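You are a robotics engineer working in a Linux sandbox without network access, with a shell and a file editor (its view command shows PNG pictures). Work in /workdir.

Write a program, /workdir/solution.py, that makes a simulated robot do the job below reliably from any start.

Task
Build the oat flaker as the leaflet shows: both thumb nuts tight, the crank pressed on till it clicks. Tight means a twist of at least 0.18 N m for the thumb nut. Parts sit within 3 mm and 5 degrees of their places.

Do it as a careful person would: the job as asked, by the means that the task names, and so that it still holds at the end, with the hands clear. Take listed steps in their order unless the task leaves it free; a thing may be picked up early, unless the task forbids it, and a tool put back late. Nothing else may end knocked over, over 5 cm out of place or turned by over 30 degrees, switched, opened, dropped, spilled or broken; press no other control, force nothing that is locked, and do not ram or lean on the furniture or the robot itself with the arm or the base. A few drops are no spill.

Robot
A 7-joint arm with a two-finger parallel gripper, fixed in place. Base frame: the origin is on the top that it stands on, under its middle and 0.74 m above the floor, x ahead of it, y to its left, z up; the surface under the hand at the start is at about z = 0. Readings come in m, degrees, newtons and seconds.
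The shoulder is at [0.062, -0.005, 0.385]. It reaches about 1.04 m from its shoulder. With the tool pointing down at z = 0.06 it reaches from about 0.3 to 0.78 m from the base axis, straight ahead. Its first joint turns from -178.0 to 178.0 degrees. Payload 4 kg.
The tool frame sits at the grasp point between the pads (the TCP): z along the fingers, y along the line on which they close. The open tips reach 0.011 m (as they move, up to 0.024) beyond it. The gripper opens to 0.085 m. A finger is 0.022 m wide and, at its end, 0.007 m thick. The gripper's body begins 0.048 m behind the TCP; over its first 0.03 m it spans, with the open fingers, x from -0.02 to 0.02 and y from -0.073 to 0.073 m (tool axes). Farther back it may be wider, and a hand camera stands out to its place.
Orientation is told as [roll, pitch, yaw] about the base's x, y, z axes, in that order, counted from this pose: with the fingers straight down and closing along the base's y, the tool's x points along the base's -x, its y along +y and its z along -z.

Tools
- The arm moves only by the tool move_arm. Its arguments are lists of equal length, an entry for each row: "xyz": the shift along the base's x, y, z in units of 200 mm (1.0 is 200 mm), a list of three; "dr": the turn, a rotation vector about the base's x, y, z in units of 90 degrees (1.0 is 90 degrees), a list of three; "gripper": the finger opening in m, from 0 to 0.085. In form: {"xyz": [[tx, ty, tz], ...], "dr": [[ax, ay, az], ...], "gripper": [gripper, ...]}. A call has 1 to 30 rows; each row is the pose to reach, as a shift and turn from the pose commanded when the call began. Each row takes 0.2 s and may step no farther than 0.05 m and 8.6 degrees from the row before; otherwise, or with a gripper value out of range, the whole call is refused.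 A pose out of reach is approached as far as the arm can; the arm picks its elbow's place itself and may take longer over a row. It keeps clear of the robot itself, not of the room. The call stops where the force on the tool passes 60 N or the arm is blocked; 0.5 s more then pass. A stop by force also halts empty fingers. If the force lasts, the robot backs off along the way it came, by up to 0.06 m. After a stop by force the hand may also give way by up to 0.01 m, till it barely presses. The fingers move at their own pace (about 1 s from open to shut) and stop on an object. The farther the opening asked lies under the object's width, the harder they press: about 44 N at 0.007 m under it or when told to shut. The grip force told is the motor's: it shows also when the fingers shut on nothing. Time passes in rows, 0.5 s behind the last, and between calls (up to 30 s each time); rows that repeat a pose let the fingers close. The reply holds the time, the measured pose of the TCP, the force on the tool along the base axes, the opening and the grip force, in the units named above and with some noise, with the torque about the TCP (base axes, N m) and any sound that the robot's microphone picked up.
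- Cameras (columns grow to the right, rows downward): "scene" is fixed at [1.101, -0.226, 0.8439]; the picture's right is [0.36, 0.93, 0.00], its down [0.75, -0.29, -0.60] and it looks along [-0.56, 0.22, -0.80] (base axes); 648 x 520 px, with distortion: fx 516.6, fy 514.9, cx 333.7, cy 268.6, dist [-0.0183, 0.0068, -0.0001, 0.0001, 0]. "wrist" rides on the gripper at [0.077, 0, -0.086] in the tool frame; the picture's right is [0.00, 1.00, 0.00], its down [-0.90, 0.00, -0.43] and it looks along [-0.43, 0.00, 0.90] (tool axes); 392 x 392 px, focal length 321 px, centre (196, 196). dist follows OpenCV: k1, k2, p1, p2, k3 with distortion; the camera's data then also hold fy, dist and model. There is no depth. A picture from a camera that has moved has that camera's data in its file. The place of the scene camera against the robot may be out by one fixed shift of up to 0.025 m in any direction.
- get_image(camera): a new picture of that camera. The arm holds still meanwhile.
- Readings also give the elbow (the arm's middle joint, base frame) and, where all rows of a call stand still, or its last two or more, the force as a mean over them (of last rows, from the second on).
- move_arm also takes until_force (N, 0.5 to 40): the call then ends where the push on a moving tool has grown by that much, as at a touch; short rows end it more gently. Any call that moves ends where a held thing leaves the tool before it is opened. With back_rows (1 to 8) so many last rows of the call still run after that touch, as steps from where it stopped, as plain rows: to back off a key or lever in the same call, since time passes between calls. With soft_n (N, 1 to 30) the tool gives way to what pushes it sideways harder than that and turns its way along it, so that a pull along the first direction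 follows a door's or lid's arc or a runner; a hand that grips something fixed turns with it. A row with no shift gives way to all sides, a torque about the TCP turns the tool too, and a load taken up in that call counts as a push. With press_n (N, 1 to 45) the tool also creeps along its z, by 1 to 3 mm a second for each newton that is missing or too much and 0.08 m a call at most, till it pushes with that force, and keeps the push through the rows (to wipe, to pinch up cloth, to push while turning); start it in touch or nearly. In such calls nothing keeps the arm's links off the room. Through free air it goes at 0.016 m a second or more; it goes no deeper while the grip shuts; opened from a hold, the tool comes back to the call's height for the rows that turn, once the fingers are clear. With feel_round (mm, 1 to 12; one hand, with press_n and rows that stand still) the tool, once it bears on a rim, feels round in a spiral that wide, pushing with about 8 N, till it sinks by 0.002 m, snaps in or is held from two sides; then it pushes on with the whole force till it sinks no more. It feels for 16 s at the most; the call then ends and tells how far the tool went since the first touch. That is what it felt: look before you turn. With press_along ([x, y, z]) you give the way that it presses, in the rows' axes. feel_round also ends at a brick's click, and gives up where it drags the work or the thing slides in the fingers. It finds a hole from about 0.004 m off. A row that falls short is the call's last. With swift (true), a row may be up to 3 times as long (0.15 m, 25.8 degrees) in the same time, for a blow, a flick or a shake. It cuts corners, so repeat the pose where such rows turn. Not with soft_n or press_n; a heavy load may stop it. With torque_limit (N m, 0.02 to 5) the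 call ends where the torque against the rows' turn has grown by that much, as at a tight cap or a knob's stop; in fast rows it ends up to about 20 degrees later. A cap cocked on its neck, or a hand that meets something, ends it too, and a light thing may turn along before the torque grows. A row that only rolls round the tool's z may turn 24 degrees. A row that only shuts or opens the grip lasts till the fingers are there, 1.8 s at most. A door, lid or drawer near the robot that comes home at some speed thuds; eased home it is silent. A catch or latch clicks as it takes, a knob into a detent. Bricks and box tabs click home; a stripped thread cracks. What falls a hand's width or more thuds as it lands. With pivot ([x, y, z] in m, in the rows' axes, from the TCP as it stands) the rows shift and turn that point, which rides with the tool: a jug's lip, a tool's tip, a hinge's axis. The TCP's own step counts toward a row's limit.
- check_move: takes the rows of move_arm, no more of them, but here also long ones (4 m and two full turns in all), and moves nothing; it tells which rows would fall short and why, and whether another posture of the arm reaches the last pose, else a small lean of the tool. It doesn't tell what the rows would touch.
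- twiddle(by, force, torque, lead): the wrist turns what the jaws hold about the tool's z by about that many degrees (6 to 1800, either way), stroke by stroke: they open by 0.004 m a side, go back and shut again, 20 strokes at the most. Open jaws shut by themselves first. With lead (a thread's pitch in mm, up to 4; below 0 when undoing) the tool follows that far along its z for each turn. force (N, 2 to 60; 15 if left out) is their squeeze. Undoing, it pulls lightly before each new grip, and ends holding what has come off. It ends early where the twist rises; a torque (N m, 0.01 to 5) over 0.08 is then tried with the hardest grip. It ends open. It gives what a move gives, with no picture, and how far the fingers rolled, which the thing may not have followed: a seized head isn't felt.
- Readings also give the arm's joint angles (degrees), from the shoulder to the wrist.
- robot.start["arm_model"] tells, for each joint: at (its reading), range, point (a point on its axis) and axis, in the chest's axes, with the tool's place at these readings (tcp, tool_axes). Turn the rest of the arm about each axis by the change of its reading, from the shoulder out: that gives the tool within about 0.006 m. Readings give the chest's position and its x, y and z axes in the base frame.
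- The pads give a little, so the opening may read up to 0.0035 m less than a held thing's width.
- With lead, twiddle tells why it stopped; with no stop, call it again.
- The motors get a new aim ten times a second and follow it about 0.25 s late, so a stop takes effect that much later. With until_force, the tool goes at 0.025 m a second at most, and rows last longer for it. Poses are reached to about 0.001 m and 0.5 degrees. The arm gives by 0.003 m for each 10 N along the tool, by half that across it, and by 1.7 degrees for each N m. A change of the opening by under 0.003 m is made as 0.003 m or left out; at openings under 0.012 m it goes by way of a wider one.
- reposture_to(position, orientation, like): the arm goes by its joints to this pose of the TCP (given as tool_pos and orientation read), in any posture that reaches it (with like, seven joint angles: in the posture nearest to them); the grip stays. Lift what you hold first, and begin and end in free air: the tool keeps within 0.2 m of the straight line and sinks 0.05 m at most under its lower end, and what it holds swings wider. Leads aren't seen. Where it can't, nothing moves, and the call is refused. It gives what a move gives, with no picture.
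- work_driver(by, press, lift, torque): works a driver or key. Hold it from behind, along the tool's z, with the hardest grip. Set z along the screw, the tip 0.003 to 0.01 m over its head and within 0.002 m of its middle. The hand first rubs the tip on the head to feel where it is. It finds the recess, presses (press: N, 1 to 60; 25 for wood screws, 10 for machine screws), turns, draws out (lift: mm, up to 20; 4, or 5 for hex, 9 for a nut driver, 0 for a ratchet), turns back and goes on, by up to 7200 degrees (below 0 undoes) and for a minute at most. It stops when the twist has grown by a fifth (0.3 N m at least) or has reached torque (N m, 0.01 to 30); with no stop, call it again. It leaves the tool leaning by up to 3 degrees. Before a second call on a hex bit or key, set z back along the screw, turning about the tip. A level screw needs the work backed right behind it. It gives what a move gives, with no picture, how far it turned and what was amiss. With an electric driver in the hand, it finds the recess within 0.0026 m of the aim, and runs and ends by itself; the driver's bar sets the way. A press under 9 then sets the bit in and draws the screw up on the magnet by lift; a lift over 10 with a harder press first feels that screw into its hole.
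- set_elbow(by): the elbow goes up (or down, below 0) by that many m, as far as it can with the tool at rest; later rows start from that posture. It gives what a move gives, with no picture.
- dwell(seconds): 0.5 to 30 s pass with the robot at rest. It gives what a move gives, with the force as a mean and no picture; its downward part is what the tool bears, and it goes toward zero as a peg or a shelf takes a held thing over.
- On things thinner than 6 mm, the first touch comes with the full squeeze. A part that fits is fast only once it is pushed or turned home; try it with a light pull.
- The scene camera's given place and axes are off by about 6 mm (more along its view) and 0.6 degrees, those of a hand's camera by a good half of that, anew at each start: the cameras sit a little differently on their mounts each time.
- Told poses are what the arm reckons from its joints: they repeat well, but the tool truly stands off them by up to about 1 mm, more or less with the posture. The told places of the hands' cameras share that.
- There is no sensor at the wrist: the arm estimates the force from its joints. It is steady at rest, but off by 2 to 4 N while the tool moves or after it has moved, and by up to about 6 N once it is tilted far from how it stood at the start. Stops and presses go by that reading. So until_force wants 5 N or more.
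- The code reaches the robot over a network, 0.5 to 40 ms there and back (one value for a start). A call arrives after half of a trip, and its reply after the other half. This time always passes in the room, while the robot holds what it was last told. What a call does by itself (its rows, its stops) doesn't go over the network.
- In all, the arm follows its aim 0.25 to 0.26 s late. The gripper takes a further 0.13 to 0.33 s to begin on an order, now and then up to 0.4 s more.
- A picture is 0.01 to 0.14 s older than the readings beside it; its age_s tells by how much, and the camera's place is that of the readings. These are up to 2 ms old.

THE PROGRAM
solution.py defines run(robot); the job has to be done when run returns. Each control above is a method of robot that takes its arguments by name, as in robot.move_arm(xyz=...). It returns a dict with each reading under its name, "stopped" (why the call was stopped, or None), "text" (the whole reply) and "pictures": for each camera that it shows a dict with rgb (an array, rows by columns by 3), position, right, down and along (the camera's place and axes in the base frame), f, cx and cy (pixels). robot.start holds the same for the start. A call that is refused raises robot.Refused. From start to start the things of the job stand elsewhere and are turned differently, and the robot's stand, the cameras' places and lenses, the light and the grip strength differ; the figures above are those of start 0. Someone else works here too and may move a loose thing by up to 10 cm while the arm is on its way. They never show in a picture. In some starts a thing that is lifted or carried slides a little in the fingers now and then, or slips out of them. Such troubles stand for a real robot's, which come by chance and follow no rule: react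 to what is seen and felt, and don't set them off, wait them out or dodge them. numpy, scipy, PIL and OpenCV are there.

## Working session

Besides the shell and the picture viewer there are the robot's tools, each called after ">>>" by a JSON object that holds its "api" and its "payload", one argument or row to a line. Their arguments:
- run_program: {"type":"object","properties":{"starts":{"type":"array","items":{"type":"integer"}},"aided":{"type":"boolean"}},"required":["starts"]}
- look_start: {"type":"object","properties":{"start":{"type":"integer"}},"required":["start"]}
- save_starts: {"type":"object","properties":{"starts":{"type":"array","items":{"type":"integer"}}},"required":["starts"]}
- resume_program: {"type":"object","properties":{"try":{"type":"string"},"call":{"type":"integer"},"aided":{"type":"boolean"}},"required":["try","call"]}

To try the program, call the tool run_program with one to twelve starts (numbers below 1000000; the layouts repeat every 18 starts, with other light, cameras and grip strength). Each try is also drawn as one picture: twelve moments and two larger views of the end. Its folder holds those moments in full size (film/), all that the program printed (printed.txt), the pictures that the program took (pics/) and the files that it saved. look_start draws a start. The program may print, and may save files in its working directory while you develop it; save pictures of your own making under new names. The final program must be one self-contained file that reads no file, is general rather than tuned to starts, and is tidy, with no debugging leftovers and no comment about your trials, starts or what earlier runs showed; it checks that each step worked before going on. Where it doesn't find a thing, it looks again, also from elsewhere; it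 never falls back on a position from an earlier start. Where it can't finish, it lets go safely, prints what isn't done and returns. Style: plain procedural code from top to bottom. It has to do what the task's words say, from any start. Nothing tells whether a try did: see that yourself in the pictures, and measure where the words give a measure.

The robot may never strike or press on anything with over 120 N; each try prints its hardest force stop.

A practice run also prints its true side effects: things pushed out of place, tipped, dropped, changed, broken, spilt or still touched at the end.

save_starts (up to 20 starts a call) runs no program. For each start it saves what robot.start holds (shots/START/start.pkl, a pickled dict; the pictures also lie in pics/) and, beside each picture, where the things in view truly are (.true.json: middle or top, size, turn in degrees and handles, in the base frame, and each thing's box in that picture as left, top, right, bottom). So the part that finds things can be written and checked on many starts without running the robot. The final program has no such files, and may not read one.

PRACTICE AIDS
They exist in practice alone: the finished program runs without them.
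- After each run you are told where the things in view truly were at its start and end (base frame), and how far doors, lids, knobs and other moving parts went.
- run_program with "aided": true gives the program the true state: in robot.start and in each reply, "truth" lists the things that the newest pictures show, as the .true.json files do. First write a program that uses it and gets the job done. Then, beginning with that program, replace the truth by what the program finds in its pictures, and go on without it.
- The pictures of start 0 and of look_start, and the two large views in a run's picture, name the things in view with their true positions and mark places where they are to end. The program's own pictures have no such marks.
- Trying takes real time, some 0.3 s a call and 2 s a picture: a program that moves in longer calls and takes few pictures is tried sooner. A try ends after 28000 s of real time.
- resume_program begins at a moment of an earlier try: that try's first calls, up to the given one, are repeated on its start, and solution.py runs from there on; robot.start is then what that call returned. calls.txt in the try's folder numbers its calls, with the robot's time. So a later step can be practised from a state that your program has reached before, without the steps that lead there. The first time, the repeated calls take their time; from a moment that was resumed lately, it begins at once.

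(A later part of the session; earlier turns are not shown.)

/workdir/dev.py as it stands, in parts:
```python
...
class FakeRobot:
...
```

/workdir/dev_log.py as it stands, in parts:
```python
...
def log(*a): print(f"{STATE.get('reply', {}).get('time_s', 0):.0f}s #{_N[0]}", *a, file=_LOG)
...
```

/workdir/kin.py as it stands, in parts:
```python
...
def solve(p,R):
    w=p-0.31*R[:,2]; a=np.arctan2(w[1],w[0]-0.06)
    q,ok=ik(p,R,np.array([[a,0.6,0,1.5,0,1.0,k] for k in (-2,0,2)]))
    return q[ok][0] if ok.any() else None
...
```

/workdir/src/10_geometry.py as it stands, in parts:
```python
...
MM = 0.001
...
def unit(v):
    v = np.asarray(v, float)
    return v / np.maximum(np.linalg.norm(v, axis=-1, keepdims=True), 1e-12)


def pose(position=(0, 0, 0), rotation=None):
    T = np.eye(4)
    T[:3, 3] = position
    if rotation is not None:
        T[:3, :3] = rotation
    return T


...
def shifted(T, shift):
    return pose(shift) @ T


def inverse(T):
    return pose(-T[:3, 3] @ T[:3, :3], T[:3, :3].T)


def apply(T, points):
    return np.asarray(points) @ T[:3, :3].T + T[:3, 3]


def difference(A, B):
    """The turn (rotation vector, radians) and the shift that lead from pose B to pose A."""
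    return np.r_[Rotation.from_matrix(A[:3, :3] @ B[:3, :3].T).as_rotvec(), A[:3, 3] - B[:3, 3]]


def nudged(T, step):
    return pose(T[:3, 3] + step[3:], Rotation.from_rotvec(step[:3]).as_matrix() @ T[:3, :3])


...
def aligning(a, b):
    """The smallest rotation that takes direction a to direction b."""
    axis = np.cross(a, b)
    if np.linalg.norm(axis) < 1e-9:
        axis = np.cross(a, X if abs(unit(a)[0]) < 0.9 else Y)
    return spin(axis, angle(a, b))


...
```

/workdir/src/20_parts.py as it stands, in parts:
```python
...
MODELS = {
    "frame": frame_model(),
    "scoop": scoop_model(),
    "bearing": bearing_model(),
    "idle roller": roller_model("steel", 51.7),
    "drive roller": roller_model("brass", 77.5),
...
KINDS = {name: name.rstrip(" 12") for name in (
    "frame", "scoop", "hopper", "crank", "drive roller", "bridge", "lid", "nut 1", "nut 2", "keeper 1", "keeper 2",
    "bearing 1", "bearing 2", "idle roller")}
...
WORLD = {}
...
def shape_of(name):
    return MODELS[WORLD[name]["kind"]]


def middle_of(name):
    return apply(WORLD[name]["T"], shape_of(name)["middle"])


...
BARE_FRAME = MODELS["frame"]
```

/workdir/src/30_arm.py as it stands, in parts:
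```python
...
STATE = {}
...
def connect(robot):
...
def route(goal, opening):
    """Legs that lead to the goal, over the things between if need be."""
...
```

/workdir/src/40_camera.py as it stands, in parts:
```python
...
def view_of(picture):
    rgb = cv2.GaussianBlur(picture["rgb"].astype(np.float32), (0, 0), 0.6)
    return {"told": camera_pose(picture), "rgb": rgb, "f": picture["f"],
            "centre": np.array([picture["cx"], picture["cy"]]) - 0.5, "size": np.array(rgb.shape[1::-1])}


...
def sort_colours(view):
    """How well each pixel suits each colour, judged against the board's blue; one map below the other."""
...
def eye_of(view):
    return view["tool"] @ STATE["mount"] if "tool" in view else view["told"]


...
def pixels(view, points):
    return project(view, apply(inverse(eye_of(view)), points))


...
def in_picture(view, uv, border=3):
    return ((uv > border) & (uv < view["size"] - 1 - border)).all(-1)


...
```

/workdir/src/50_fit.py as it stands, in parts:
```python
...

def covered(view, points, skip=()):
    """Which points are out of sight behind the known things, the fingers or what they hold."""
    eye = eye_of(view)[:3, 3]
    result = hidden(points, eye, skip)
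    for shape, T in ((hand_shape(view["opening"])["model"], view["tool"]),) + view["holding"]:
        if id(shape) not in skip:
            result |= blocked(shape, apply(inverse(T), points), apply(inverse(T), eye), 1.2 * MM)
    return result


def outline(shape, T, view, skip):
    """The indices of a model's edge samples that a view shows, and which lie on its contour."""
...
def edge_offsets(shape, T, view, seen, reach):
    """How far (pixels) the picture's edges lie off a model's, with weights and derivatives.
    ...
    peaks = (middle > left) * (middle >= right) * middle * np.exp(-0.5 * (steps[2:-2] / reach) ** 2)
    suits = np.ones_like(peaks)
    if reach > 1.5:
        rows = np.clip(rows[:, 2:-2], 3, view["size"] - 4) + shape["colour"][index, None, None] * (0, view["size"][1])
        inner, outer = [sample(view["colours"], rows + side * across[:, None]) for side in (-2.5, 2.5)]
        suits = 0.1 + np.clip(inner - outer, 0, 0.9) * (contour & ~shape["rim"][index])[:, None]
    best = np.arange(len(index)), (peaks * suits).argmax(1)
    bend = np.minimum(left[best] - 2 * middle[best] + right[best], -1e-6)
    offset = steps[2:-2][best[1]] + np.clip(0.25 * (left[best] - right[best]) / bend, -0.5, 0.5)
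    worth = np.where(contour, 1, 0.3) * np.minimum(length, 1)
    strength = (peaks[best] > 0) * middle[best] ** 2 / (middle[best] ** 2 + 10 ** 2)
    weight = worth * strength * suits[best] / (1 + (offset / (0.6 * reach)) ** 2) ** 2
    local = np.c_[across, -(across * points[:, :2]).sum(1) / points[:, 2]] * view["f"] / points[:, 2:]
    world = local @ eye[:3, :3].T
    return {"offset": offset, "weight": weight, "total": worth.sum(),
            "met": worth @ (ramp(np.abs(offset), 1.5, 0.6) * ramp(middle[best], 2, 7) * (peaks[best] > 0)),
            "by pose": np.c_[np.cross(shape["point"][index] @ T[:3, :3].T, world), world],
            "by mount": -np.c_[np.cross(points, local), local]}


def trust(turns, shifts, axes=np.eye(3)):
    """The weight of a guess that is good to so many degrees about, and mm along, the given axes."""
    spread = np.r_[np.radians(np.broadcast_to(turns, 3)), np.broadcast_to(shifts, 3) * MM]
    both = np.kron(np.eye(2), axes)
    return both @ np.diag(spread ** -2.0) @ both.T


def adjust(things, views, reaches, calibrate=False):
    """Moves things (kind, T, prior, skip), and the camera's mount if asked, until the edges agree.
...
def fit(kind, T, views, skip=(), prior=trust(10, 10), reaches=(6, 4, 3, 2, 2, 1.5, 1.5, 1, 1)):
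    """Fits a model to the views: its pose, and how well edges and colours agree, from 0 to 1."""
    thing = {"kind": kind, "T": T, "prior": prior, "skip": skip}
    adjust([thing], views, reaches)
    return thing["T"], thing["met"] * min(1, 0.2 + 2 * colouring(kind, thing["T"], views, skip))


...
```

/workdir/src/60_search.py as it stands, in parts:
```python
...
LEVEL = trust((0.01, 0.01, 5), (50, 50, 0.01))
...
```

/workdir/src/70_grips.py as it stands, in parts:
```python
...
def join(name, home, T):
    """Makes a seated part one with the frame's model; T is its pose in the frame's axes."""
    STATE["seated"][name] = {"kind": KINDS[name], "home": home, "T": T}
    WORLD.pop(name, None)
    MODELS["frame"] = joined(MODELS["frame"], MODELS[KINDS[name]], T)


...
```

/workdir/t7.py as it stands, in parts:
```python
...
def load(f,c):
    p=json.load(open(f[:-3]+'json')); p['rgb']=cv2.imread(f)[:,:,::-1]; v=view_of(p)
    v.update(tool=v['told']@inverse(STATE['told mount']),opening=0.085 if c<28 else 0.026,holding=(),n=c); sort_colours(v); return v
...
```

```bash
cd /workdir && cat > lg.sh <<'EOF'
# lg.sh run pattern-from [lines]
cut -c1-${W:-160} runs/$1/log.txt | sed 's/stopped: stopped in //; s/the force on the tool changed by as much as */touch /; s/it sank and bears again, or is held from two/sank/' | awk -v p="$2" '$0~p{f=1} f' | grep -v "${V:-let_go\|bring_to_seat True\|INSTALLED\|zzzz}" | head -${3:-60}
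EOF
grep -h "check_seat\|bring_to_seat False\|take .* False\|FAILED\|travel failed\|plan .* None\|set_down" runs/017_start15/log.txt | cut -c1-150; echo; bash lg.sh 017_start7 "INSTALL bearing 2" 70
```

```text
6s #5    travel failed
6s #5    travel failed
126s #55   check_seat scoop True turn[-0.1 -0.2 0.3] shift[-0.5 0.6 -0.0] ERR[0.1 0.9 -0.1]
179s #89   check_seat bearing 1 True turn[-0.0 0.7 0.4] shift[0.1 0.2 0.5] ERR[-0.2 0.3 0.2]
230s #121   check_seat bearing 2 True turn[0.0 0.4 -0.3] shift[0.8 1.0 0.5] ERR[0.3 0.2 -0.1]
284s #157   check_seat idle roller True turn[-0.0 -0.4 0.3] shift[1.3 1.1 0.5] ERR[0.5 0.9 0.4]
324s #184   check_seat drive roller True turn[-0.0 0.1 0.5] shift[-0.6 0.2 0.9] ERR[-0.9 -0.2 1.1]
432s #215   bring_to_seat False
445s #223   set_down True
554s #254   bring_to_seat False
567s #261   set_down True
666s #293   bring_to_seat False
680s #301   set_down True
749s #334   check_seat keeper 1 True turn[0.0 -1.2 0.3] shift[0.2 0.2 0.2] ERR[0.2 1.0 -0.0]
846s #367   bring_to_seat False
860s #377   set_down True
954s #411   bring_to_seat False
969s #421   set_down True
1068s #455   bring_to_seat False
1084s #465   set_down True
1171s #497   bring_to_seat False
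1186s #507   set_down True
1234s #539   check_seat keeper 2 True turn[-0.1 -1.2 0.1] shift[0.5 0.9 0.0] ERR[0.5 0.7 0.2]
1281s #572   check_seat bridge True turn[-0.5 0.1 -0.1] shift[0.8 0.3 0.4] ERR[-0.1 1.4 0.5]

201s #89 INSTALL bearing 2
208s #93    recognise bearing 2 q=0.87 ('[284.0 454.9 25.1]', 'up [-0.0 0.0 10.0]')
208s #93   locate bearing 2 True turn[0.0 -0.0 -0.1] shift[0.3 -0.3 0.1] ERR[-1.0 0.9 0.1]
208s #93   plan bearing 2 cost 5.0 x1 w16 G[0.0 18.0 27.7] dir[0.0 0.0 -10.0] tilts 0,0 open 30 3s
222s #98    feel left 0.9 F [0.7 1.3 1.1]
225s #101    grip q=0.92 turn[0.2 0.1 0.1] shift[0.5 0.1 -0.6] ERR[-0.9 -0.7 -0.3]
225s #101   take bearing 2 True w 0.016 F 39.9
226s #103    reposture_to stopped: the held thing left the tool; the commanded pose is now the me F [2.5, 0.3, 0.8] w 0.0 {}
230s #103    travel failed
230s #103   bring_to_seat False
230s #103   put_aside None
233s #107    recognise frame q=0.83 ('[478.3 311.9 75.1]', 'up [-0.1 0.0 10.0]')
233s #107   locate frame True turn[0.6 0.4 -0.2] shift[-0.5 1.4 -0.3] ERR[-0.4 1.2 -0.9]
245s #113    recognise bearing 2 q=0.68 ('[531.3 481.3 19.0]', 'up [-9.7 2.3 0.3]')
245s #113    recognise bearing 2 q=0.00 
245s #113    recognise bearing 2 q=0.29 ('[226.8 289.6 43.6]', 'up [4.0 -7.3 -5.6]')
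245s #113    recognise bearing 2 q=0.00 
245s #113    recognise bearing 2 q=0.00 
245s #113    recognise bearing 2 q=0.00 
254s #117    recognise bearing 2 q=0.83 ('[531.2 480.7 19.1]', 'up [-9.7 2.3 0.1]')
254s #117   locate bearing 2 True  ERR[-0.8 0.7 0.1]
254s #117   plan bearing 2 cost 15.2 x2 w21 G[13.8 4.2 10.5] dir[-7.1 7.1 0.0] tilts 32,45 open 35 6s
276s #125    feel left 0.6 F [0.1 1.1 0.3]
279s #128    grip q=0.94 turn[-0.6 -0.1 0.1] shift[0.2 0.0 -0.7] ERR[0.8 1.2 -1.0]
279s #128   take bearing 2 True w 0.0207 F 39.7
279s #128    travel failed
279s #128   set_down False
279s #128    travel failed
279s #128   set_down False
297s #132    grip q=0.87 turn[0.1 0.2 0.1] shift[0.4 0.1 -0.4] ERR[-0.4 0.8 -1.5]
301s #135    feel left 1.8 F [0.6 0.6 5.5]
304s #137   set_down True
304s #137   put_aside None
307s #141    recognise bearing 2 q=0.99 ('[468.2 -28.4 62.1]', 'up [0.0 -10.0 -0.0]')
307s #141   locate bearing 2 True turn[0.1 -0.0 -0.4] shift[-0.1 0.5 -1.2] ERR[-0.8 1.6 0.1]
307s #141   plan bearing 2 cost 10.7 x1 w16 G[0.0 13.4 33.6] dir[0.0 -5.0 -8.7] tilts 60,30 open 30 4s
313s #142    travel failed
313s #142   take bearing 2 False w 0.0303 F 0.0
319s #146    recognise bearing 2 q=0.97 ('[468.7 -28.0 62.1]', 'up [0.0 -10.0 0.0]')
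319s #146   locate bearing 2 True turn[0.0 0.0 0.2] shift[0.5 0.4 -0.1] ERR[-0.3 2.0 0.1]
319s #146   plan bearing 2 cost 10.6 x1 w16 G[0.0 -13.4 33.6] dir[0.0 5.0 -8.7] tilts 60,30 open 30 4s
319s #146    travel failed
319s #146   take bearing 2 False w 0.0303 F 0.1
330s #150    recognise bearing 2 q=0.99 ('[468.4 -28.1 62.0]', 'up [0.0 -10.0 -0.0]')
330s #150   locate bearing 2 True turn[0.0 -0.1 0.2] shift[-0.3 -0.1 -0.0] ERR[-0.6 1.9 0.0]
330s #150   plan bearing 2 cost 10.6 x1 w16 G[0.0 13.4 33.6] dir[0.0 -5.0 -8.7] tilts 60,30 open 30 4s
330s #150    travel failed
330s #150   take bearing 2 False w 0.0303 F 0.0
330s #150 FAILED bearing 2
```

```bash
cd /workdir && bash lg.sh 017_start15 "INSTALL keeper 1" 36; echo; V="recognise\|let_go" bash lg.sh 017_start14 "INSTALL keeper 1" 24;  echo; bash lg.sh 017_start17 "INSTALL idle" 44
```

```text
324s #184 INSTALL keeper 1
333s #190    recognise keeper 1 q=1.02 ('[349.1 -197.7 20.3]', 'up [0.1 -0.0 10.0]')
333s #190   locate keeper 1 True turn[-0.0 -0.0 0.1] shift[-0.2 -0.7 0.0] ERR[0.1 0.3 0.3]
333s #190   plan keeper 1 cost 6.1 x1 w16 G[0.0 43.9 31.8] dir[0.0 -2.6 -9.7] tilts 15,15 open 30 10s
356s #196    feel left 0.7 F [-1.3 -0.2 1.9]
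359s #199    grip q=0.90 turn[-0.1 0.1 -0.0] shift[0.4 -0.1 0.0] ERR[-0.9 -0.9 0.2]
359s #199   take keeper 1 True w 0.016 F 43.4
364s #203    grip q=0.89 turn[-0.2 0.4 0.1] shift[1.0 -0.0 -1.2] ERR[-0.6 -0.1 -1.3]
364s #203    frame True turn[0.2 -0.1 0.1] shift[0.8 0.4 0.3] ERR[-0.3 -0.4 -0.1]
367s #205    feel left 0.6 F [-1.2 0.1 0.4]
367s #206    grip q=0.81 turn[0.1 -0.3 -0.0] shift[0.7 -0.0 -0.5] ERR[1.0 -0.1 -1.6]
367s #206    frame True turn[0.2 -0.1 0.0] shift[0.1 -0.0 0.7] ERR[-0.3 -0.4 -0.9]
368s #208    move_arm row 4: touch F [-0.5, -0.1, 0.2] w 0.016 {}
369s #208    feel left 29.4 F [-0.5 -0.1 0.2]
369s #209    move_arm row 3: sank F [-2.6, 0.7, 2.0] w 0.016 {'mean force': [-1.72, 0.24, 6.99], 'th
369s #209      moved (tool axes) [8.2 -0.2 16.5]
377s #210    move_arm row 3: touch F [-2.8, 1.1, 1.4] w 0.016 {}
378s #210    feel left 11.2 F [-2.8 1.1 1.4]
378s #211    move_arm stopped: None F [-0.9, 1.9, 9.6] w 0.016 {'mean force': [-2.31, 1.43, 8.32], 'the tool went since the first touch': [0.0024, -0.0004, -0.0
378s #211      moved (tool axes) [0.5 -2.7 0.3]
396s #212    move_arm row 2: touch F [-1.5, 1.0, 2.9] w 0.016 {}
396s #212    feel left 10.9 F [-1.5 1.0 2.9]
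396s #213    move_arm stopped: None F [1.8, 0.6, 6.5] w 0.016 {'mean force': [-1.78, 1.19, 8.21], 'the tool went since the first touch': [0.0025, -0.0004, -0.00
396s #213      moved (tool axes) [0.6 -2.2 0.2]
414s #214    move_arm row 3: touch F [1.9, 0.7, 0.8] w 0.016 {}
415s #214    feel left 10.4 F [1.9 0.7 0.8]
415s #215    move_arm stopped: None F [-0.3, -1.4, 8.1] w 0.016 {'mean force': [0.13, 0.17, 8.41], 'the tool went since the first touch': [0.0043, 0.0, -0.0005]
415s #215      moved (tool axes) [0.6 -4.0 0.5]
432s #215   bring_to_seat False
434s #216    feel left 3.8 F [-1.6 -0.9 0.7]
438s #218    grip q=0.61 turn[-0.0 -5.9 -0.1] shift[-3.5 -0.0 -4.1] ERR[-1.3 0.0 -2.4]
442s #221    feel left 2.2 F [-0.9 0.1 5.6]
445s #223   set_down True
445s #223   put_aside None
450s #227    recognise frame q=0.86 ('[404.0 -327.3 75.9]', 'up [0.0 -0.1 10.0]')
450s #227   locate frame True turn[-0.7 -0.2 -0.2] shift[0.3 -0.5 -1.1] ERR[0.5 0.2 -0.2]

396s #226 INSTALL keeper 1
404s #230   locate keeper 1 True turn[-0.4 0.4 0.1] shift[1.1 -0.1 -1.0] ERR[0.6 -0.6 -0.0]
404s #230   plan keeper 1 cost 6.1 x1 w16 G[0.0 43.9 31.8] dir[0.0 -2.6 -9.7] tilts 10,16 open 30 9s
421s #236    feel left 0.4 F [0.1 -0.3 0.1]
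424s #239    grip q=0.85 turn[-0.3 0.7 0.2] shift[-0.4 -0.3 -0.9] ERR[-0.0 0.8 -0.3]
424s #239   take keeper 1 True w 0.016 F 27.1
428s #243    grip q=0.88 turn[-0.2 0.1 -0.0] shift[0.5 -0.2 -0.7] ERR[0.4 -0.3 -1.5]
428s #243    frame True turn[0.2 -0.1 -0.0] shift[0.3 1.3 0.3] ERR[0.6 -0.6 0.4]
431s #245    feel left 0.6 F [0.3 0.1 0.6]
431s #246    grip q=0.87 turn[-0.1 0.1 -0.0] shift[0.2 -0.1 -0.2] ERR[1.1 -0.3 -2.0]
431s #246    frame True turn[0.1 -0.1 -0.1] shift[0.2 -0.2 0.6] ERR[0.6 -0.7 -0.2]
433s #249    move_arm row 5: touch F [-0.4, -0.4, -1.7] w 0.016 {}
434s #249    feel left 29.4 F [-0.4 -0.4 -1.7]
434s #250    move_arm row 3: sank F [0.4, -0.7, -0.7] w 0.016 {'mean force': [1.29, -1.03, 5.97], 't
434s #250      moved (tool axes) [7.3 0.0 13.7]
439s #251    move_arm row 3: touch F [-0.6, -1.7, -0.1] w 0.016 {}
440s #251    feel left 13.8 F [-0.6 -1.7 -0.1]
440s #252    move_arm row 3: sank F [-0.4, -0.2, 1.4] w 0.016 {'mean force': [-0.61, -0.73, 6.58], '
440s #252      moved (tool axes) [4.7 -0.8 7.6]
446s #253    move_arm row 2: touch F [1.1, -0.2, 0.7] w 0.016 {}
447s #253    feel left 4.6 F [1.1 -0.2 0.7]
447s #254    move_arm row 3: sank F [0.8, 0.3, 0.8] w 0.016 {'mean force': [2.24, -0.59, 7.08], 'the
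447s #254      moved (tool axes) [7.2 3.3 1.8]
462s #255    feel left 0.2 F [0.2 -0.4 -0.3]

378s #183 INSTALL idle roller
384s #187    recognise idle roller q=0.91 ('[731.4 -298.6 29.0]', 'up [0.0 -0.0 10.0]')
384s #187   locate idle roller True turn[-1.1 -0.0 179.8] shift[-0.4 0.2 0.4] ERR[0.4 0.4 0.0]
384s #187   plan idle roller cost 4.4 x1 w30 G[0.0 0.0 16.9] dir[0.0 0.0 -10.0] tilts 5,0 open 44 1s
393s #192    feel left 0.8 F [1.9 0.0 0.5]
396s #195    grip q=0.83 turn[0.0 0.2 -0.1] shift[-0.6 0.0 -1.3] ERR[0.3 0.1 -1.6]
396s #195   take idle roller True w 0.0296 F 41.4
402s #199    grip q=0.87 turn[0.0 0.7 -0.0] shift[1.4 0.0 1.0] ERR[0.8 -0.1 -1.2]
402s #199    frame True turn[0.2 -0.1 0.1] shift[0.2 -0.2 0.0] ERR[-0.5 -0.4 0.7]
406s #202    feel left 0.7 F [-0.5 -0.3 0.1]
406s #203    grip q=0.82 turn[0.0 -0.1 0.0] shift[0.1 0.0 0.0] ERR[1.2 0.4 -1.5]
406s #203    frame True turn[0.1 0.1 -0.1] shift[0.0 0.2 0.1] ERR[-0.4 -0.5 0.6]
408s #206    move_arm row 8: touch F [-1.4, 1.5, -0.7] w 0.0296 {}
410s #206    feel left 2.1 F [-1.4 1.5 -0.7]
416s #212    frame True turn[0.2 -0.0 -0.0] shift[0.1 -0.0 -0.5] ERR[0.2 0.3 1.0]
416s #212   check_seat idle roller False turn[0.0 -0.8 -0.9] shift[1.0 0.3 3.2] ERR[0.0 -0.6 2.5]
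424s #218    recognise idle roller q=0.55 ('[595.6 -77.4 103.2]', 'up [0.2 0.1 10.0]')
433s #224    recognise idle roller q=0.25 ('[412.7 -256.4 15.1]', 'up [-0.0 0.0 10.0]')
433s #224    recognise idle roller q=0.08 ('[299.2 -176.5 15.1]', 'up [0.0 0.0 10.0]')
433s #224    recognise idle roller q=0.25 ('[382.2 -229.3 14.9]', 'up [-0.0 3.8 9.2]')
433s #224    recognise idle roller q=0.00 
433s #224    recognise idle roller q=0.00 
433s #224    recognise idle roller q=0.53 ('[537.8 203.7 15.1]', 'up [0.0 -0.0 10.0]')
440s #228    recognise idle roller q=0.41 ('[531.1 218.8 15.1]', 'up [0.0 -0.0 10.0]')
462s #242    recognise idle roller q=0.16 ('[324.4 -176.9 15.0]', 'up [0.0 0.0 10.0]')
462s #242    recognise idle roller q=0.43 ('[533.4 197.5 15.1]', 'up [-0.0 -0.0 10.0]')
462s #242    recognise idle roller q=0.48 ('[996.3 -551.8 15.0]', 'up [-0.0 -0.0 10.0]')
462s #242    recognise idle roller q=0.33 ('[77.3 239.9 15.1]', 'up [0.0 0.0 10.0]')
462s #242    recognise idle roller q=0.07 ('[379.1 -256.0 15.1]', 'up [-0.0 -0.0 10.0]')
462s #242    recognise idle roller q=0.47 ('[897.9 -177.4 15.0]', 'up [-0.0 0.0 10.0]')
462s #242    recognise hopper q=0.98 ('[411.8 31.8 47.0]', 'up [-0.0 0.0 10.0]')
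476s #246    recognise idle roller q=0.35 ('[965.1 -594.7 15.0]', 'up [0.0 -0.0 10.0]')
500s #260    recognise idle roller q=0.09 ('[369.6 -265.3 15.1]', 'up [-0.0 0.0 10.0]')
500s #260    recognise idle roller q=0.02 ('[98.0 18.9 15.1]', 'up [0.0 0.0 10.0]')
500s #260    recognise idle roller q=0.03 ('[599.9 -453.5 15.0]', 'up [-0.0 0.0 10.0]')
500s #260    recognise idle roller q=0.19 ('[327.7 -178.5 15.0]', 'up [0.0 0.0 10.0]')
500s #260    recognise idle roller q=0.44 ('[976.8 -458.3 15.0]', 'up [-0.0 -0.0 10.0]')
500s #260    recognise idle roller q=0.00 
524s #276    recognise idle roller q=0.55 ('[1027.8 -507.3 33.1]', 'up [-5.5 6.7 5.1]')
524s #276    recognise idle roller q=0.02 ('[587.0 -515.7 15.0]', 'up [-0.0 -0.0 10.0]')
524s #276    recognise idle roller q=0.22 ('[375.0 -220.0 15.0]', 'up [0.0 0.0 10.0]')
524s #276    recognise idle roller q=0.26 ('[328.4 -178.1 15.0]', 'up [-0.0 0.0 10.0]')
524s #276    recognise idle roller q=0.22 ('[374.7 -219.8 15.0]', 'up [0.0 0.0 10.0]')
524s #276    recognise idle roller q=0.17 ('[450.3 -287.8 15.2]', 'up [-0.0 0.0 10.0]')
```

```bash
cd /workdir
python - <<'EOF'
import json
seen=set()
for c in ('scene','wrist'):
  for t in json.load(open(f'/workdir/shots/15/pics/000_{c}.true.json'))['things']:
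    if t['name'] not in seen: seen.add(t['name']); print({k:v for k,v in t.items() if k not in('box',)})
EOF
ls -la runs/017_start9/snaps.pkl; ls runs/017_start9/pics | tail -4
```

```text
{'name': 'flaker frame', 'centre': [0.4, -0.325, 0.076], 'size': [0.14, 0.12, 0.124], 'yaw': 0.0, 'tilt': 0, 'foot_top_z': [0.014, 0.138]}
{'name': 'flake scoop', 'centre': [0.01, -0.328, 0.032], 'size': [0.058, 0.103, 0.036], 'yaw': 0.0, 'tilt': 0, 'foot_top_z': [0.014, 0.05]}
{'name': 'bearing bar', 'centre': [0.46, -0.184, 0.025], 'size': [0.016, 0.096, 0.021], 'yaw': -160.0, 'tilt': 0, 'foot_top_z': [0.014, 0.035]}
{'name': 'keeper bar', 'centre': [0.071, -0.232, 0.02], 'size': [0.016, 0.096, 0.012], 'yaw': -82.0, 'tilt': 0, 'foot_top_z': [0.014, 0.026]}
{'name': 'drive roller', 'centre': [0.688, -0.323, 0.029], 'size': [0.03, 0.03, 0.13], 'yaw': -90.0, 'tilt': 90, 'foot_top_z': [0.012, 0.046]}
{'name': 'idle roller', 'centre': [0.125, -0.323, 0.029], 'size': [0.03, 0.03, 0.104], 'yaw': -90.0, 'tilt': 90, 'foot_top_z': [0.012, 0.046]}
{'name': 'bridge plate', 'centre': [0.215, -0.245, 0.026], 'size': [0.112, 0.048, 0.008], 'yaw': 0.0, 'tilt': 0, 'foot_top_z': [0.022, 0.03]}
{'name': 'hopper', 'centre': [0.564, -0.215, 0.047], 'size': [0.059, 0.059, 0.066], 'yaw': -111.0, 'tilt': 0, 'foot_top_z': [0.014, 0.08]}
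{'name': 'hopper lid', 'centre': [0.674, -0.209, 0.03], 'size': [0.059, 0.059, 0.031], 'yaw': -14.0, 'tilt': 0, 'foot_top_z': [0.014, 0.045]}
{'name': 'thumb nut', 'centre': [0.222, -0.319, 0.021], 'size': [0.026, 0.026, 0.014], 'yaw': 98.0, 'tilt': 0, 'foot_top_z': [0.014, 0.028]}
{'name': 'crank handle', 'centre': [0.772, -0.25, 0.024], 'size': [0.07, 0.02, 0.053], 'yaw': 90.0, 'tilt': 90, 'foot_top_z': [0.014, 0.034]}
{'name': 'flaker board', 'centre': [0.4, -0.3, 0.011], 'size': [0.86, 0.24, 0.022], 'yaw': 0.0, 'tilt': 0, 'foot_top_z': [0.0, 0.022]}
{'name': 'flaker leaflet', 'centre': [0.4, -0.02, 0.133], 'size': [0.42, 0.193, 0.265], 'yaw': 0.0, 'tilt': 0, 'foot_top_z': [0.0, 0.265]}
-rw-r--r-- 1 agent agent 34952735 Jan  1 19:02 runs/017_start9/snaps.pkl
299_wrist.json
299_wrist.png
301_wrist.json
301_wrist.png
```

```bash
cd /workdir && cat >> dev.py <<'EOF'

def snaps_of(run):
    out=[]
    with open(f'/workdir/runs/{run}/snaps.pkl','rb') as f:
        while True:
            try: out.append(pickle.load(f))
            except EOFError: return out
def restore(s, mount=None):
    """view and world as at that snap"""
    if 'arm' not in STATE: connect(FakeRobot(pickle.load(open('/workdir/shots/15/start.pkl','rb'))))
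    WORLD.clear(); WORLD.update({n:dict(t) for n,t in s['world'].items()}); MODELS['frame']=BARE_FRAME; STATE['seated']={}
    for n,p in s['seated'].items(): join(n,p['home'],p['T'])
    STATE.update(held=s['held'] and dict(s['held']),mount=s['mount'] if mount is None else mount); STATE['told mount']=s['told mount']
    v=view_of(s['pic']); v.update(tool=s['tool'],opening=s['opening'],holding=())
    if s['held']: v['holding']=((MODELS[s['held']['kind']],s['tool']@s['held']['grip']),)
    sort_colours(v); return v
def f1(v): return '[' + ' '.join(f'{x:.1f}' for x in np.ravel(v)) + ']'
EOF
cat > t8.py <<'EOF'
exec(open('dev.py').read())
import sys,collections
for run in sys.argv[1:]:
    S=snaps_of(run); res=collections.defaultdict(list)
    mount=S[-1]['mount']
    for s in S[11:70]:
        v=restore(s,mount); eye=eye_of(v)[:3,3]
        for n,t in list(WORLD.items()):
            if n not in KINDS: continue
            k=t['kind']; T=t['T']; sh=MODELS[k]
            if abs(T[2,2])<0.9995 and 'roller' not in k: continue
            pts=apply(T,sh['corners'])
            if not in_picture(v,pixels(v,pts),8).all() or covered(v,apply(T,sh['patches'][0]),(n,)).mean()>0.1: continue
            low=pts[:,2].min(); true={'bridge':0.022}.get(k,0.014)
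            if abs(low-true)>0.003: continue
            T2,q=fit(k,T,[v],(n,),trust((.1,.1,1),10),(3,2,1.5,1.5,1,1,1))
            if q<0.7: continue
            m=apply(T2,sh['middle']); ray=unit(m-eye); d=np.linalg.norm(m-eye)
            res[k].append((d*1e3,(true-apply(T2,sh['corners'])[:,2].min())/-ray[2]*1e3))
    print(run,'mount',f1(difference(inverse(s['told mount'])@mount,pose())*[57.3,57.3,57.3,1e3,1e3,1e3]),'f',s['pic']['f'])
    for k,r in sorted(res.items()):
        r=np.array(r); print('  ',f'{k:13}',' '.join(f"{lo}-{hi}: {np.median(r[m,1]):+.1f}({m.sum()})" for lo,hi in ((80,160),(160,230),(230,320),(320,500)) for m in [(r[:,0]>lo)&(r[:,0]<=hi)] if m.any()))
EOF
(python t8.py 017_start9 017_start15 > tmp/o1 2>&1 & python t8.py 017_start2 017_start17 > tmp/o2 2>&1; wait); cat tmp/o1 tmp/o2
```

```text
017_start9 mount [-0.0 0.2 -0.2 -1.9 1.4 3.2] f 321.2
   bearing       160-230: -1.4(4)
   bridge        160-230: -0.9(3) 230-320: -0.6(3) 320-500: +0.6(3)
   drive roller  160-230: -1.2(3)
   hopper        
   idle roller   160-230: -0.2(1)
   keeper        160-230: -1.2(4) 230-320: +0.5(1) 320-500: +2.3(2)
   nut           160-230: -2.5(3) 230-320: +2.1(2)
   scoop         160-230: -0.1(1)
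017_start15 mount [-0.1 0.0 0.1 -0.5 0.0 -5.7] f 321.2
   bearing       160-230: -1.3(6)
   bridge        320-500: +1.6(2)
   drive roller  160-230: -1.1(3)
   frame         230-320: +0.5(4)
   hopper        320-500: +4.2(2)
   idle roller   160-230: +0.7(3)
   keeper        160-230: -0.3(7) 230-320: +0.0(5) 320-500: +6.3(1)
   lid           230-320: -0.3(1)
   nut           160-230: -1.6(2) 230-320: +1.1(12) 320-500: +1.6(2)
   scoop         160-230: +0.3(2)
017_start2 mount [-0.0 0.3 -0.2 -1.2 -3.7 -5.8] f 321.2
   bearing       160-230: -1.2(6) 230-320: +0.0(3)
   drive roller  160-230: +1.2(4) 320-500: +5.5(1)
   hopper        230-320: -1.6(1) 320-500: +0.1(2)
   idle roller   160-230: -0.2(2) 320-500: +2.2(1)
   keeper        160-230: -0.9(6) 320-500: +2.4(2)
017_start17 mount [0.2 -0.0 -0.1 4.1 -2.9 -7.7] f 321.2
   bearing       160-230: -1.1(13) 230-320: -0.9(2)
   bridge        320-500: +0.5(4)
   drive roller  320-500: +5.5(2)
   frame         230-320: +1.0(2)
   idle roller   160-230: -0.8(3) 230-320: +3.9(1)
   keeper        160-230: -0.3(5) 230-320: +0.9(4) 320-500: +1.2(3)
   nut           230-320: -0.1(2) 320-500: -0.2(2)
   scoop         160-230: +0.5(6)
```

```bash
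cd /workdir && cat > t9.py <<'EOF'
exec(open('dev.py').read())
import sys,collections
def bundle(run, free, fixz=True, N=75):
    S=snaps_of(run)[:N]; mount=S[-1]['mount']; W0={n:dict(t) for n,t in S[11]['world'].items() if n in KINDS or n=='board'}
    names=list(W0); obs=[]
    for j,s in enumerate(S):
        if j<11: s['world']=S[11]['world']
        v=restore(s,mount)
        for n in names:
            if n in WORLD and np.linalg.norm(middle_of(n)-apply(W0[n]['T'],shape_of(n)['middle']))<0.004 and (n!='frame' or not s['seated']):
                seen=outline(shape_of(n),W0[n]['T'],v,(n,))
                if len(seen[0])>25: obs.append((j,n,v,seen))
    MODELS['frame']=BARE_FRAME
    P=9; nv=len(S); slack=np.zeros((nv,3)); extra=np.zeros(3); STATE['mount']=mount
    for it,reach in enumerate((3,2,1.5,1.5,1,1,1)):
        n_=P+3*nv+6*len(names); H=np.zeros((n_,n_)); b=np.zeros(n_)
        H[:6,:6]=trust(1,10); H[6:9,6:9]=np.diag([1e-2 if c in free else 1e14 for c in 'fkb'])
        i=np.arange(P,P+3*nv); H[i,i]=(0.6*MM)**-2; b[i]=-H[i,i]*slack.ravel()
        for k,n in enumerate(names):
            o=slice(P+3*nv+6*k,P+3*nv+6*k+6); H[o,o]=LEVEL if n=='board' else trust(3,8)
        for j,n,v,seen in obs:
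            sh=MODELS[W0[n]['kind']]; T=shifted(W0[n]['T'],slack[j])
            e=edge_offsets(sh,T,v,seen,reach)
            pts=apply(inverse(eye_of(v))@T,sh['point'][seen[0]]); xy=pts[:,:2]/pts[:,2:]
            across=-e['by mount'][:,3:5]*pts[:,2:]/v['f']
            rad=(across*xy).sum(1)*v['f']; Jx=np.c_[rad,rad*(xy**2).sum(1),(seen[1]&~sh['rim'][seen[0]])*1.0]
            r=e['offset']-Jx@extra
            J=np.c_[e['by mount'],Jx,e['by pose'][:,3:],e['by pose']]; k=names.index(n)
            c=np.r_[0:9,P+3*j:P+3*j+3,P+3*nv+6*k:P+3*nv+6*k+6]
            H[np.ix_(c,c)]+=(J.T*e['weight'])@J; b[c]+=(J.T*e['weight'])@r
        st=np.linalg.solve(H,b); STATE['mount']=STATE['mount']@nudged(pose(),st[:6]); extra+=st[6:9]; slack+=st[P:P+3*nv].reshape(-1,3)
        for n,o in zip(names,st[P+3*nv:].reshape(-1,6)): W0[n]['T']=nudged(W0[n]['T'],o)
    low={n:1e3*apply(W0[n]['T'],MODELS[W0[n]['kind']]['corners'])[:,2].min()-14-8*(n=='bridge') for n in names if n!='board'}
    print(run,free,'dmount',f1(difference(inverse(mount)@STATE['mount'],pose())*[57.3,57.3,57.3,1e3,1e3,1e3]),'f% k1% bias',np.round(extra*[100,100,1],2),'slack',f1(1e3*slack.std(0)),'low',f1(list(low.values())),flush=True)
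for run in sys.argv[1:]:
    for free in ('','b','fb','fkb'): bundle(run,free)
EOF
(python t9.py 017_start9 017_start15 > tmp/o1 2>&1 & python t9.py 017_start2 017_start17 > tmp/o2 2>&1; wait); cat tmp/o1 tmp/o2
```

```text
017_start9  dmount [0.0 0.0 -0.0 -0.2 0.4 0.7] f% k1% bias [-0. -0. -0.] slack [0.4 0.4 0.3] low [-0.0 0.6 -0.1 -14.3 -1.1 0.1 0.2 0.3 0.2 0.1 0.2 0.4 0.7 -0.1]
017_start9 b dmount [0.0 0.0 -0.0 -0.3 0.3 1.2] f% k1% bias [ 0.   -0.   -0.11] slack [0.3 0.3 0.3] low [-0.1 0.4 0.0 -13.7 -0.9 0.2 0.4 0.5 0.3 0.3 0.4 0.5 0.7 -0.1]
017_start9 fb dmount [0.0 0.0 -0.0 -0.3 0.4 1.3] f% k1% bias [-0.03 -0.   -0.11] slack [0.3 0.3 0.3] low [-0.1 0.4 0.0 -13.7 -0.9 0.1 0.4 0.4 0.3 0.3 0.4 0.6 0.7 -0.1]
017_start9 fkb dmount [0.0 0.0 -0.0 -0.3 0.3 1.4] f% k1% bias [-0.02 -0.05 -0.11] slack [0.3 0.3 0.3] low [-0.1 0.4 0.0 -13.7 -0.9 0.2 0.4 0.4 0.3 0.3 0.3 0.5 0.7 -0.1]
017_start15  dmount [-0.0 -0.0 0.0 0.3 -0.1 0.7] f% k1% bias [-0.  0. -0.] slack [0.4 0.3 0.3] low [0.1 0.9 -0.3 0.7 -0.6 0.2 0.5 0.0 0.4 0.1 -0.3 0.7 0.5 -0.3]
017_start15 b dmount [-0.0 0.0 0.0 0.3 -0.0 1.1] f% k1% bias [-0.  -0.  -0.1] slack [0.3 0.3 0.2] low [0.1 0.8 -0.1 1.1 -0.5 0.9 0.6 0.1 0.6 0.3 -0.1 0.7 0.7 -0.0]
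017_start15 fb dmount [-0.0 0.0 0.0 0.3 -0.0 1.3] f% k1% bias [-0.03 -0.   -0.1 ] slack [0.3 0.3 0.2] low [0.1 0.9 -0.1 1.1 -0.4 0.8 0.7 0.2 0.5 0.3 -0.1 0.7 0.7 -0.0]
017_start15 fkb dmount [-0.0 0.0 0.0 0.3 -0.0 1.3] f% k1% bias [-0.03 -0.02 -0.1 ] slack [0.3 0.3 0.2] low [0.1 0.9 -0.1 1.1 -0.4 0.8 0.7 0.2 0.5 0.3 -0.1 0.7 0.7 -0.0]
017_start2  dmount [-0.0 -0.1 -0.0 0.5 0.2 0.9] f% k1% bias [-0. -0. -0.] slack [0.3 0.3 0.3] low [-5.8 0.4 0.1 -0.3 -1.0 -0.3 -0.7 -0.2 0.7 -0.6 0.3 0.1 0.0 0.5]
017_start2 b dmount [-0.0 -0.1 -0.0 0.5 0.3 1.2] f% k1% bias [-0.    0.   -0.09] slack [0.3 0.2 0.2] low [-5.7 0.5 0.2 -1.1 -0.4 0.3 -0.5 0.0 0.9 -0.4 0.4 0.2 0.2 0.5]
017_start2 fb dmount [-0.0 -0.1 0.0 0.5 0.3 1.5] f% k1% bias [-0.06  0.   -0.1 ] slack [0.3 0.2 0.2] low [-5.7 0.5 0.2 -0.8 -0.4 0.4 -0.5 0.1 0.9 -0.4 0.4 0.2 0.2 0.5]
017_start2 fkb dmount [-0.0 -0.1 0.0 0.5 0.3 1.5] f% k1% bias [-0.05 -0.01 -0.1 ] slack [0.3 0.2 0.2] low [-5.7 0.5 0.2 -0.8 -0.3 0.4 -0.5 0.1 0.9 -0.4 0.4 0.2 0.2 0.5]
017_start17  dmount [0.0 -0.0 -0.0 -0.2 0.0 0.4] f% k1% bias [-0. -0. -0.] slack [0.4 0.4 0.4] low [0.1 0.9 -0.2 -13.3 -1.3 1.3 0.8 0.2 -0.1 0.8 0.0 0.1 0.2 -0.3]
017_start17 b dmount [0.0 -0.0 -0.0 -0.2 0.0 0.8] f% k1% bias [-0.   -0.   -0.08] slack [0.3 0.3 0.4] low [0.1 0.8 -0.1 -13.2 -1.1 1.3 0.9 0.3 0.0 0.7 0.1 0.3 0.3 -0.3]
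017_start17 fb dmount [0.0 -0.0 -0.0 -0.2 0.1 1.2] f% k1% bias [-0.1  -0.   -0.09] slack [0.3 0.3 0.4] low [0.1 0.8 -0.1 -13.1 -1.1 1.5 1.0 0.4 -0.0 0.7 0.1 0.3 0.2 -0.3]
017_start17 fkb dmount [0.0 -0.0 -0.0 -0.2 0.0 1.3] f% k1% bias [-0.09 -0.09 -0.09] slack [0.3 0.3 0.4] low [0.1 0.9 -0.1 -13.1 -1.1 1.5 1.0 0.4 -0.0 0.7 0.0 0.3 0.2 -0.3]
```

```bash
cd /workdir && python - <<'EOF'
def sub(f, a, b, n=1):
    s=open(f).read(); assert s.count(a)>=1, (f,a); open(f,'w').write(s.replace(a,b,n))
sub('src/50_fit.py','''    offset = steps[2:-2][best[1]] + np.clip(0.25 * (left[best] - right[best]) / bend, -0.5, 0.5)
''','''    offset = steps[2:-2][best[1]] + np.clip(0.25 * (left[best] - right[best]) / bend, -0.5, 0.5)
    offset += EDGE_LOSS * (contour & ~shape["rim"][index])
''')
sub('src/50_fit.py','''def covered(''','''EDGE_LOSS = 0.1  # pixels by which blur draws a contour in


def covered(''')
EOF
cat > t10.py <<'EOF'
exec(open('dev.py').read())
import sys
for run in sys.argv[1:]:
    S=snaps_of(run); mount=S[-1]['mount']
    for s in S[:11]: s['world']=S[11]['world']
    views=[restore(s,mount) for s in S[:11]]
    out=run
    for mode in ('free','level','level+2','level+4'):
        restore(S[11],mount)
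        names=['board',*[n for n in KINDS if n in WORLD]]
        things=[dict(WORLD[n],prior=LEVEL if n=='board' else trust(5,8),skip=(n,)) for n in names]
        if mode!='free':
            for th in things[1:]:
                sh=MODELS[th['kind']]; T=th['T']; up=T[2,:3]
                if th['kind'] in('frame','bearing','keeper','scoop','hopper','lid','bridge') and np.abs(up).max()>0.9998:
                    k=np.abs(up).argmax(); R=aligning(T[:3,k]*np.sign(up[k]),Z)@T[:3,:3]
                    T=pose(apply(T,sh['middle'])-R@sh['middle'],R); low=apply(T,sh['corners'])[:,2].min()
                    for h in (0,0.014,0.022):
                        if abs(low-h)<0.002: th['T']=shifted(T,(h-low)*Z); th['prior']=trust((.02,.02,5),(8,8,.02))
        extra=[restore(s,mount) for s in S[11:11+int(mode[6:] or 0)]]; restore(S[11],mount)
        adjust(things,views+extra,(3,2,1.5,1.5,1,1,1),calibrate=True)
        out+=f" {mode} "+f1(difference(inverse(mount)@STATE['mount'],pose())[3:]*1e3)
    print(out,flush=True)
EOF
(python t10.py 017_start9 017_start15 017_start7 > tmp/o1 2>&1 & python t10.py 017_start2 017_start17 017_start14 > tmp/o2 2>&1; wait); cat tmp/o1 tmp/o2
```

```text
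017_start9 free [0.1 0.1 0.5] level [-0.0 0.0 0.6] level+2 [-0.2 -0.1 0.5] level+4 [-0.3 -0.2 0.5]
017_start15 free [0.1 0.1 0.5] level [0.1 -0.1 0.7] level+2 [0.1 -0.2 1.0] level+4 [0.1 -0.1 0.8]
017_start7 free [0.1 0.0 0.4] level [0.1 -0.2 0.6] level+2 [0.3 -0.3 0.6] level+4 [0.1 -0.0 0.7]
017_start2 free [-0.0 0.1 0.6] level [0.2 0.1 0.6] level+2 [0.2 -0.1 0.7] level+4 [-0.0 -0.1 0.7]
017_start17 free [0.0 0.1 0.4] level [0.2 -0.1 0.7] level+2 [0.2 -0.2 0.7] level+4 [0.1 -0.3 0.8]
017_start14 free [0.1 -0.0 0.4] level [0.1 -0.0 0.5] level+2 [0.5 -0.2 0.5] level+4 [0.6 -0.2 0.5]
```

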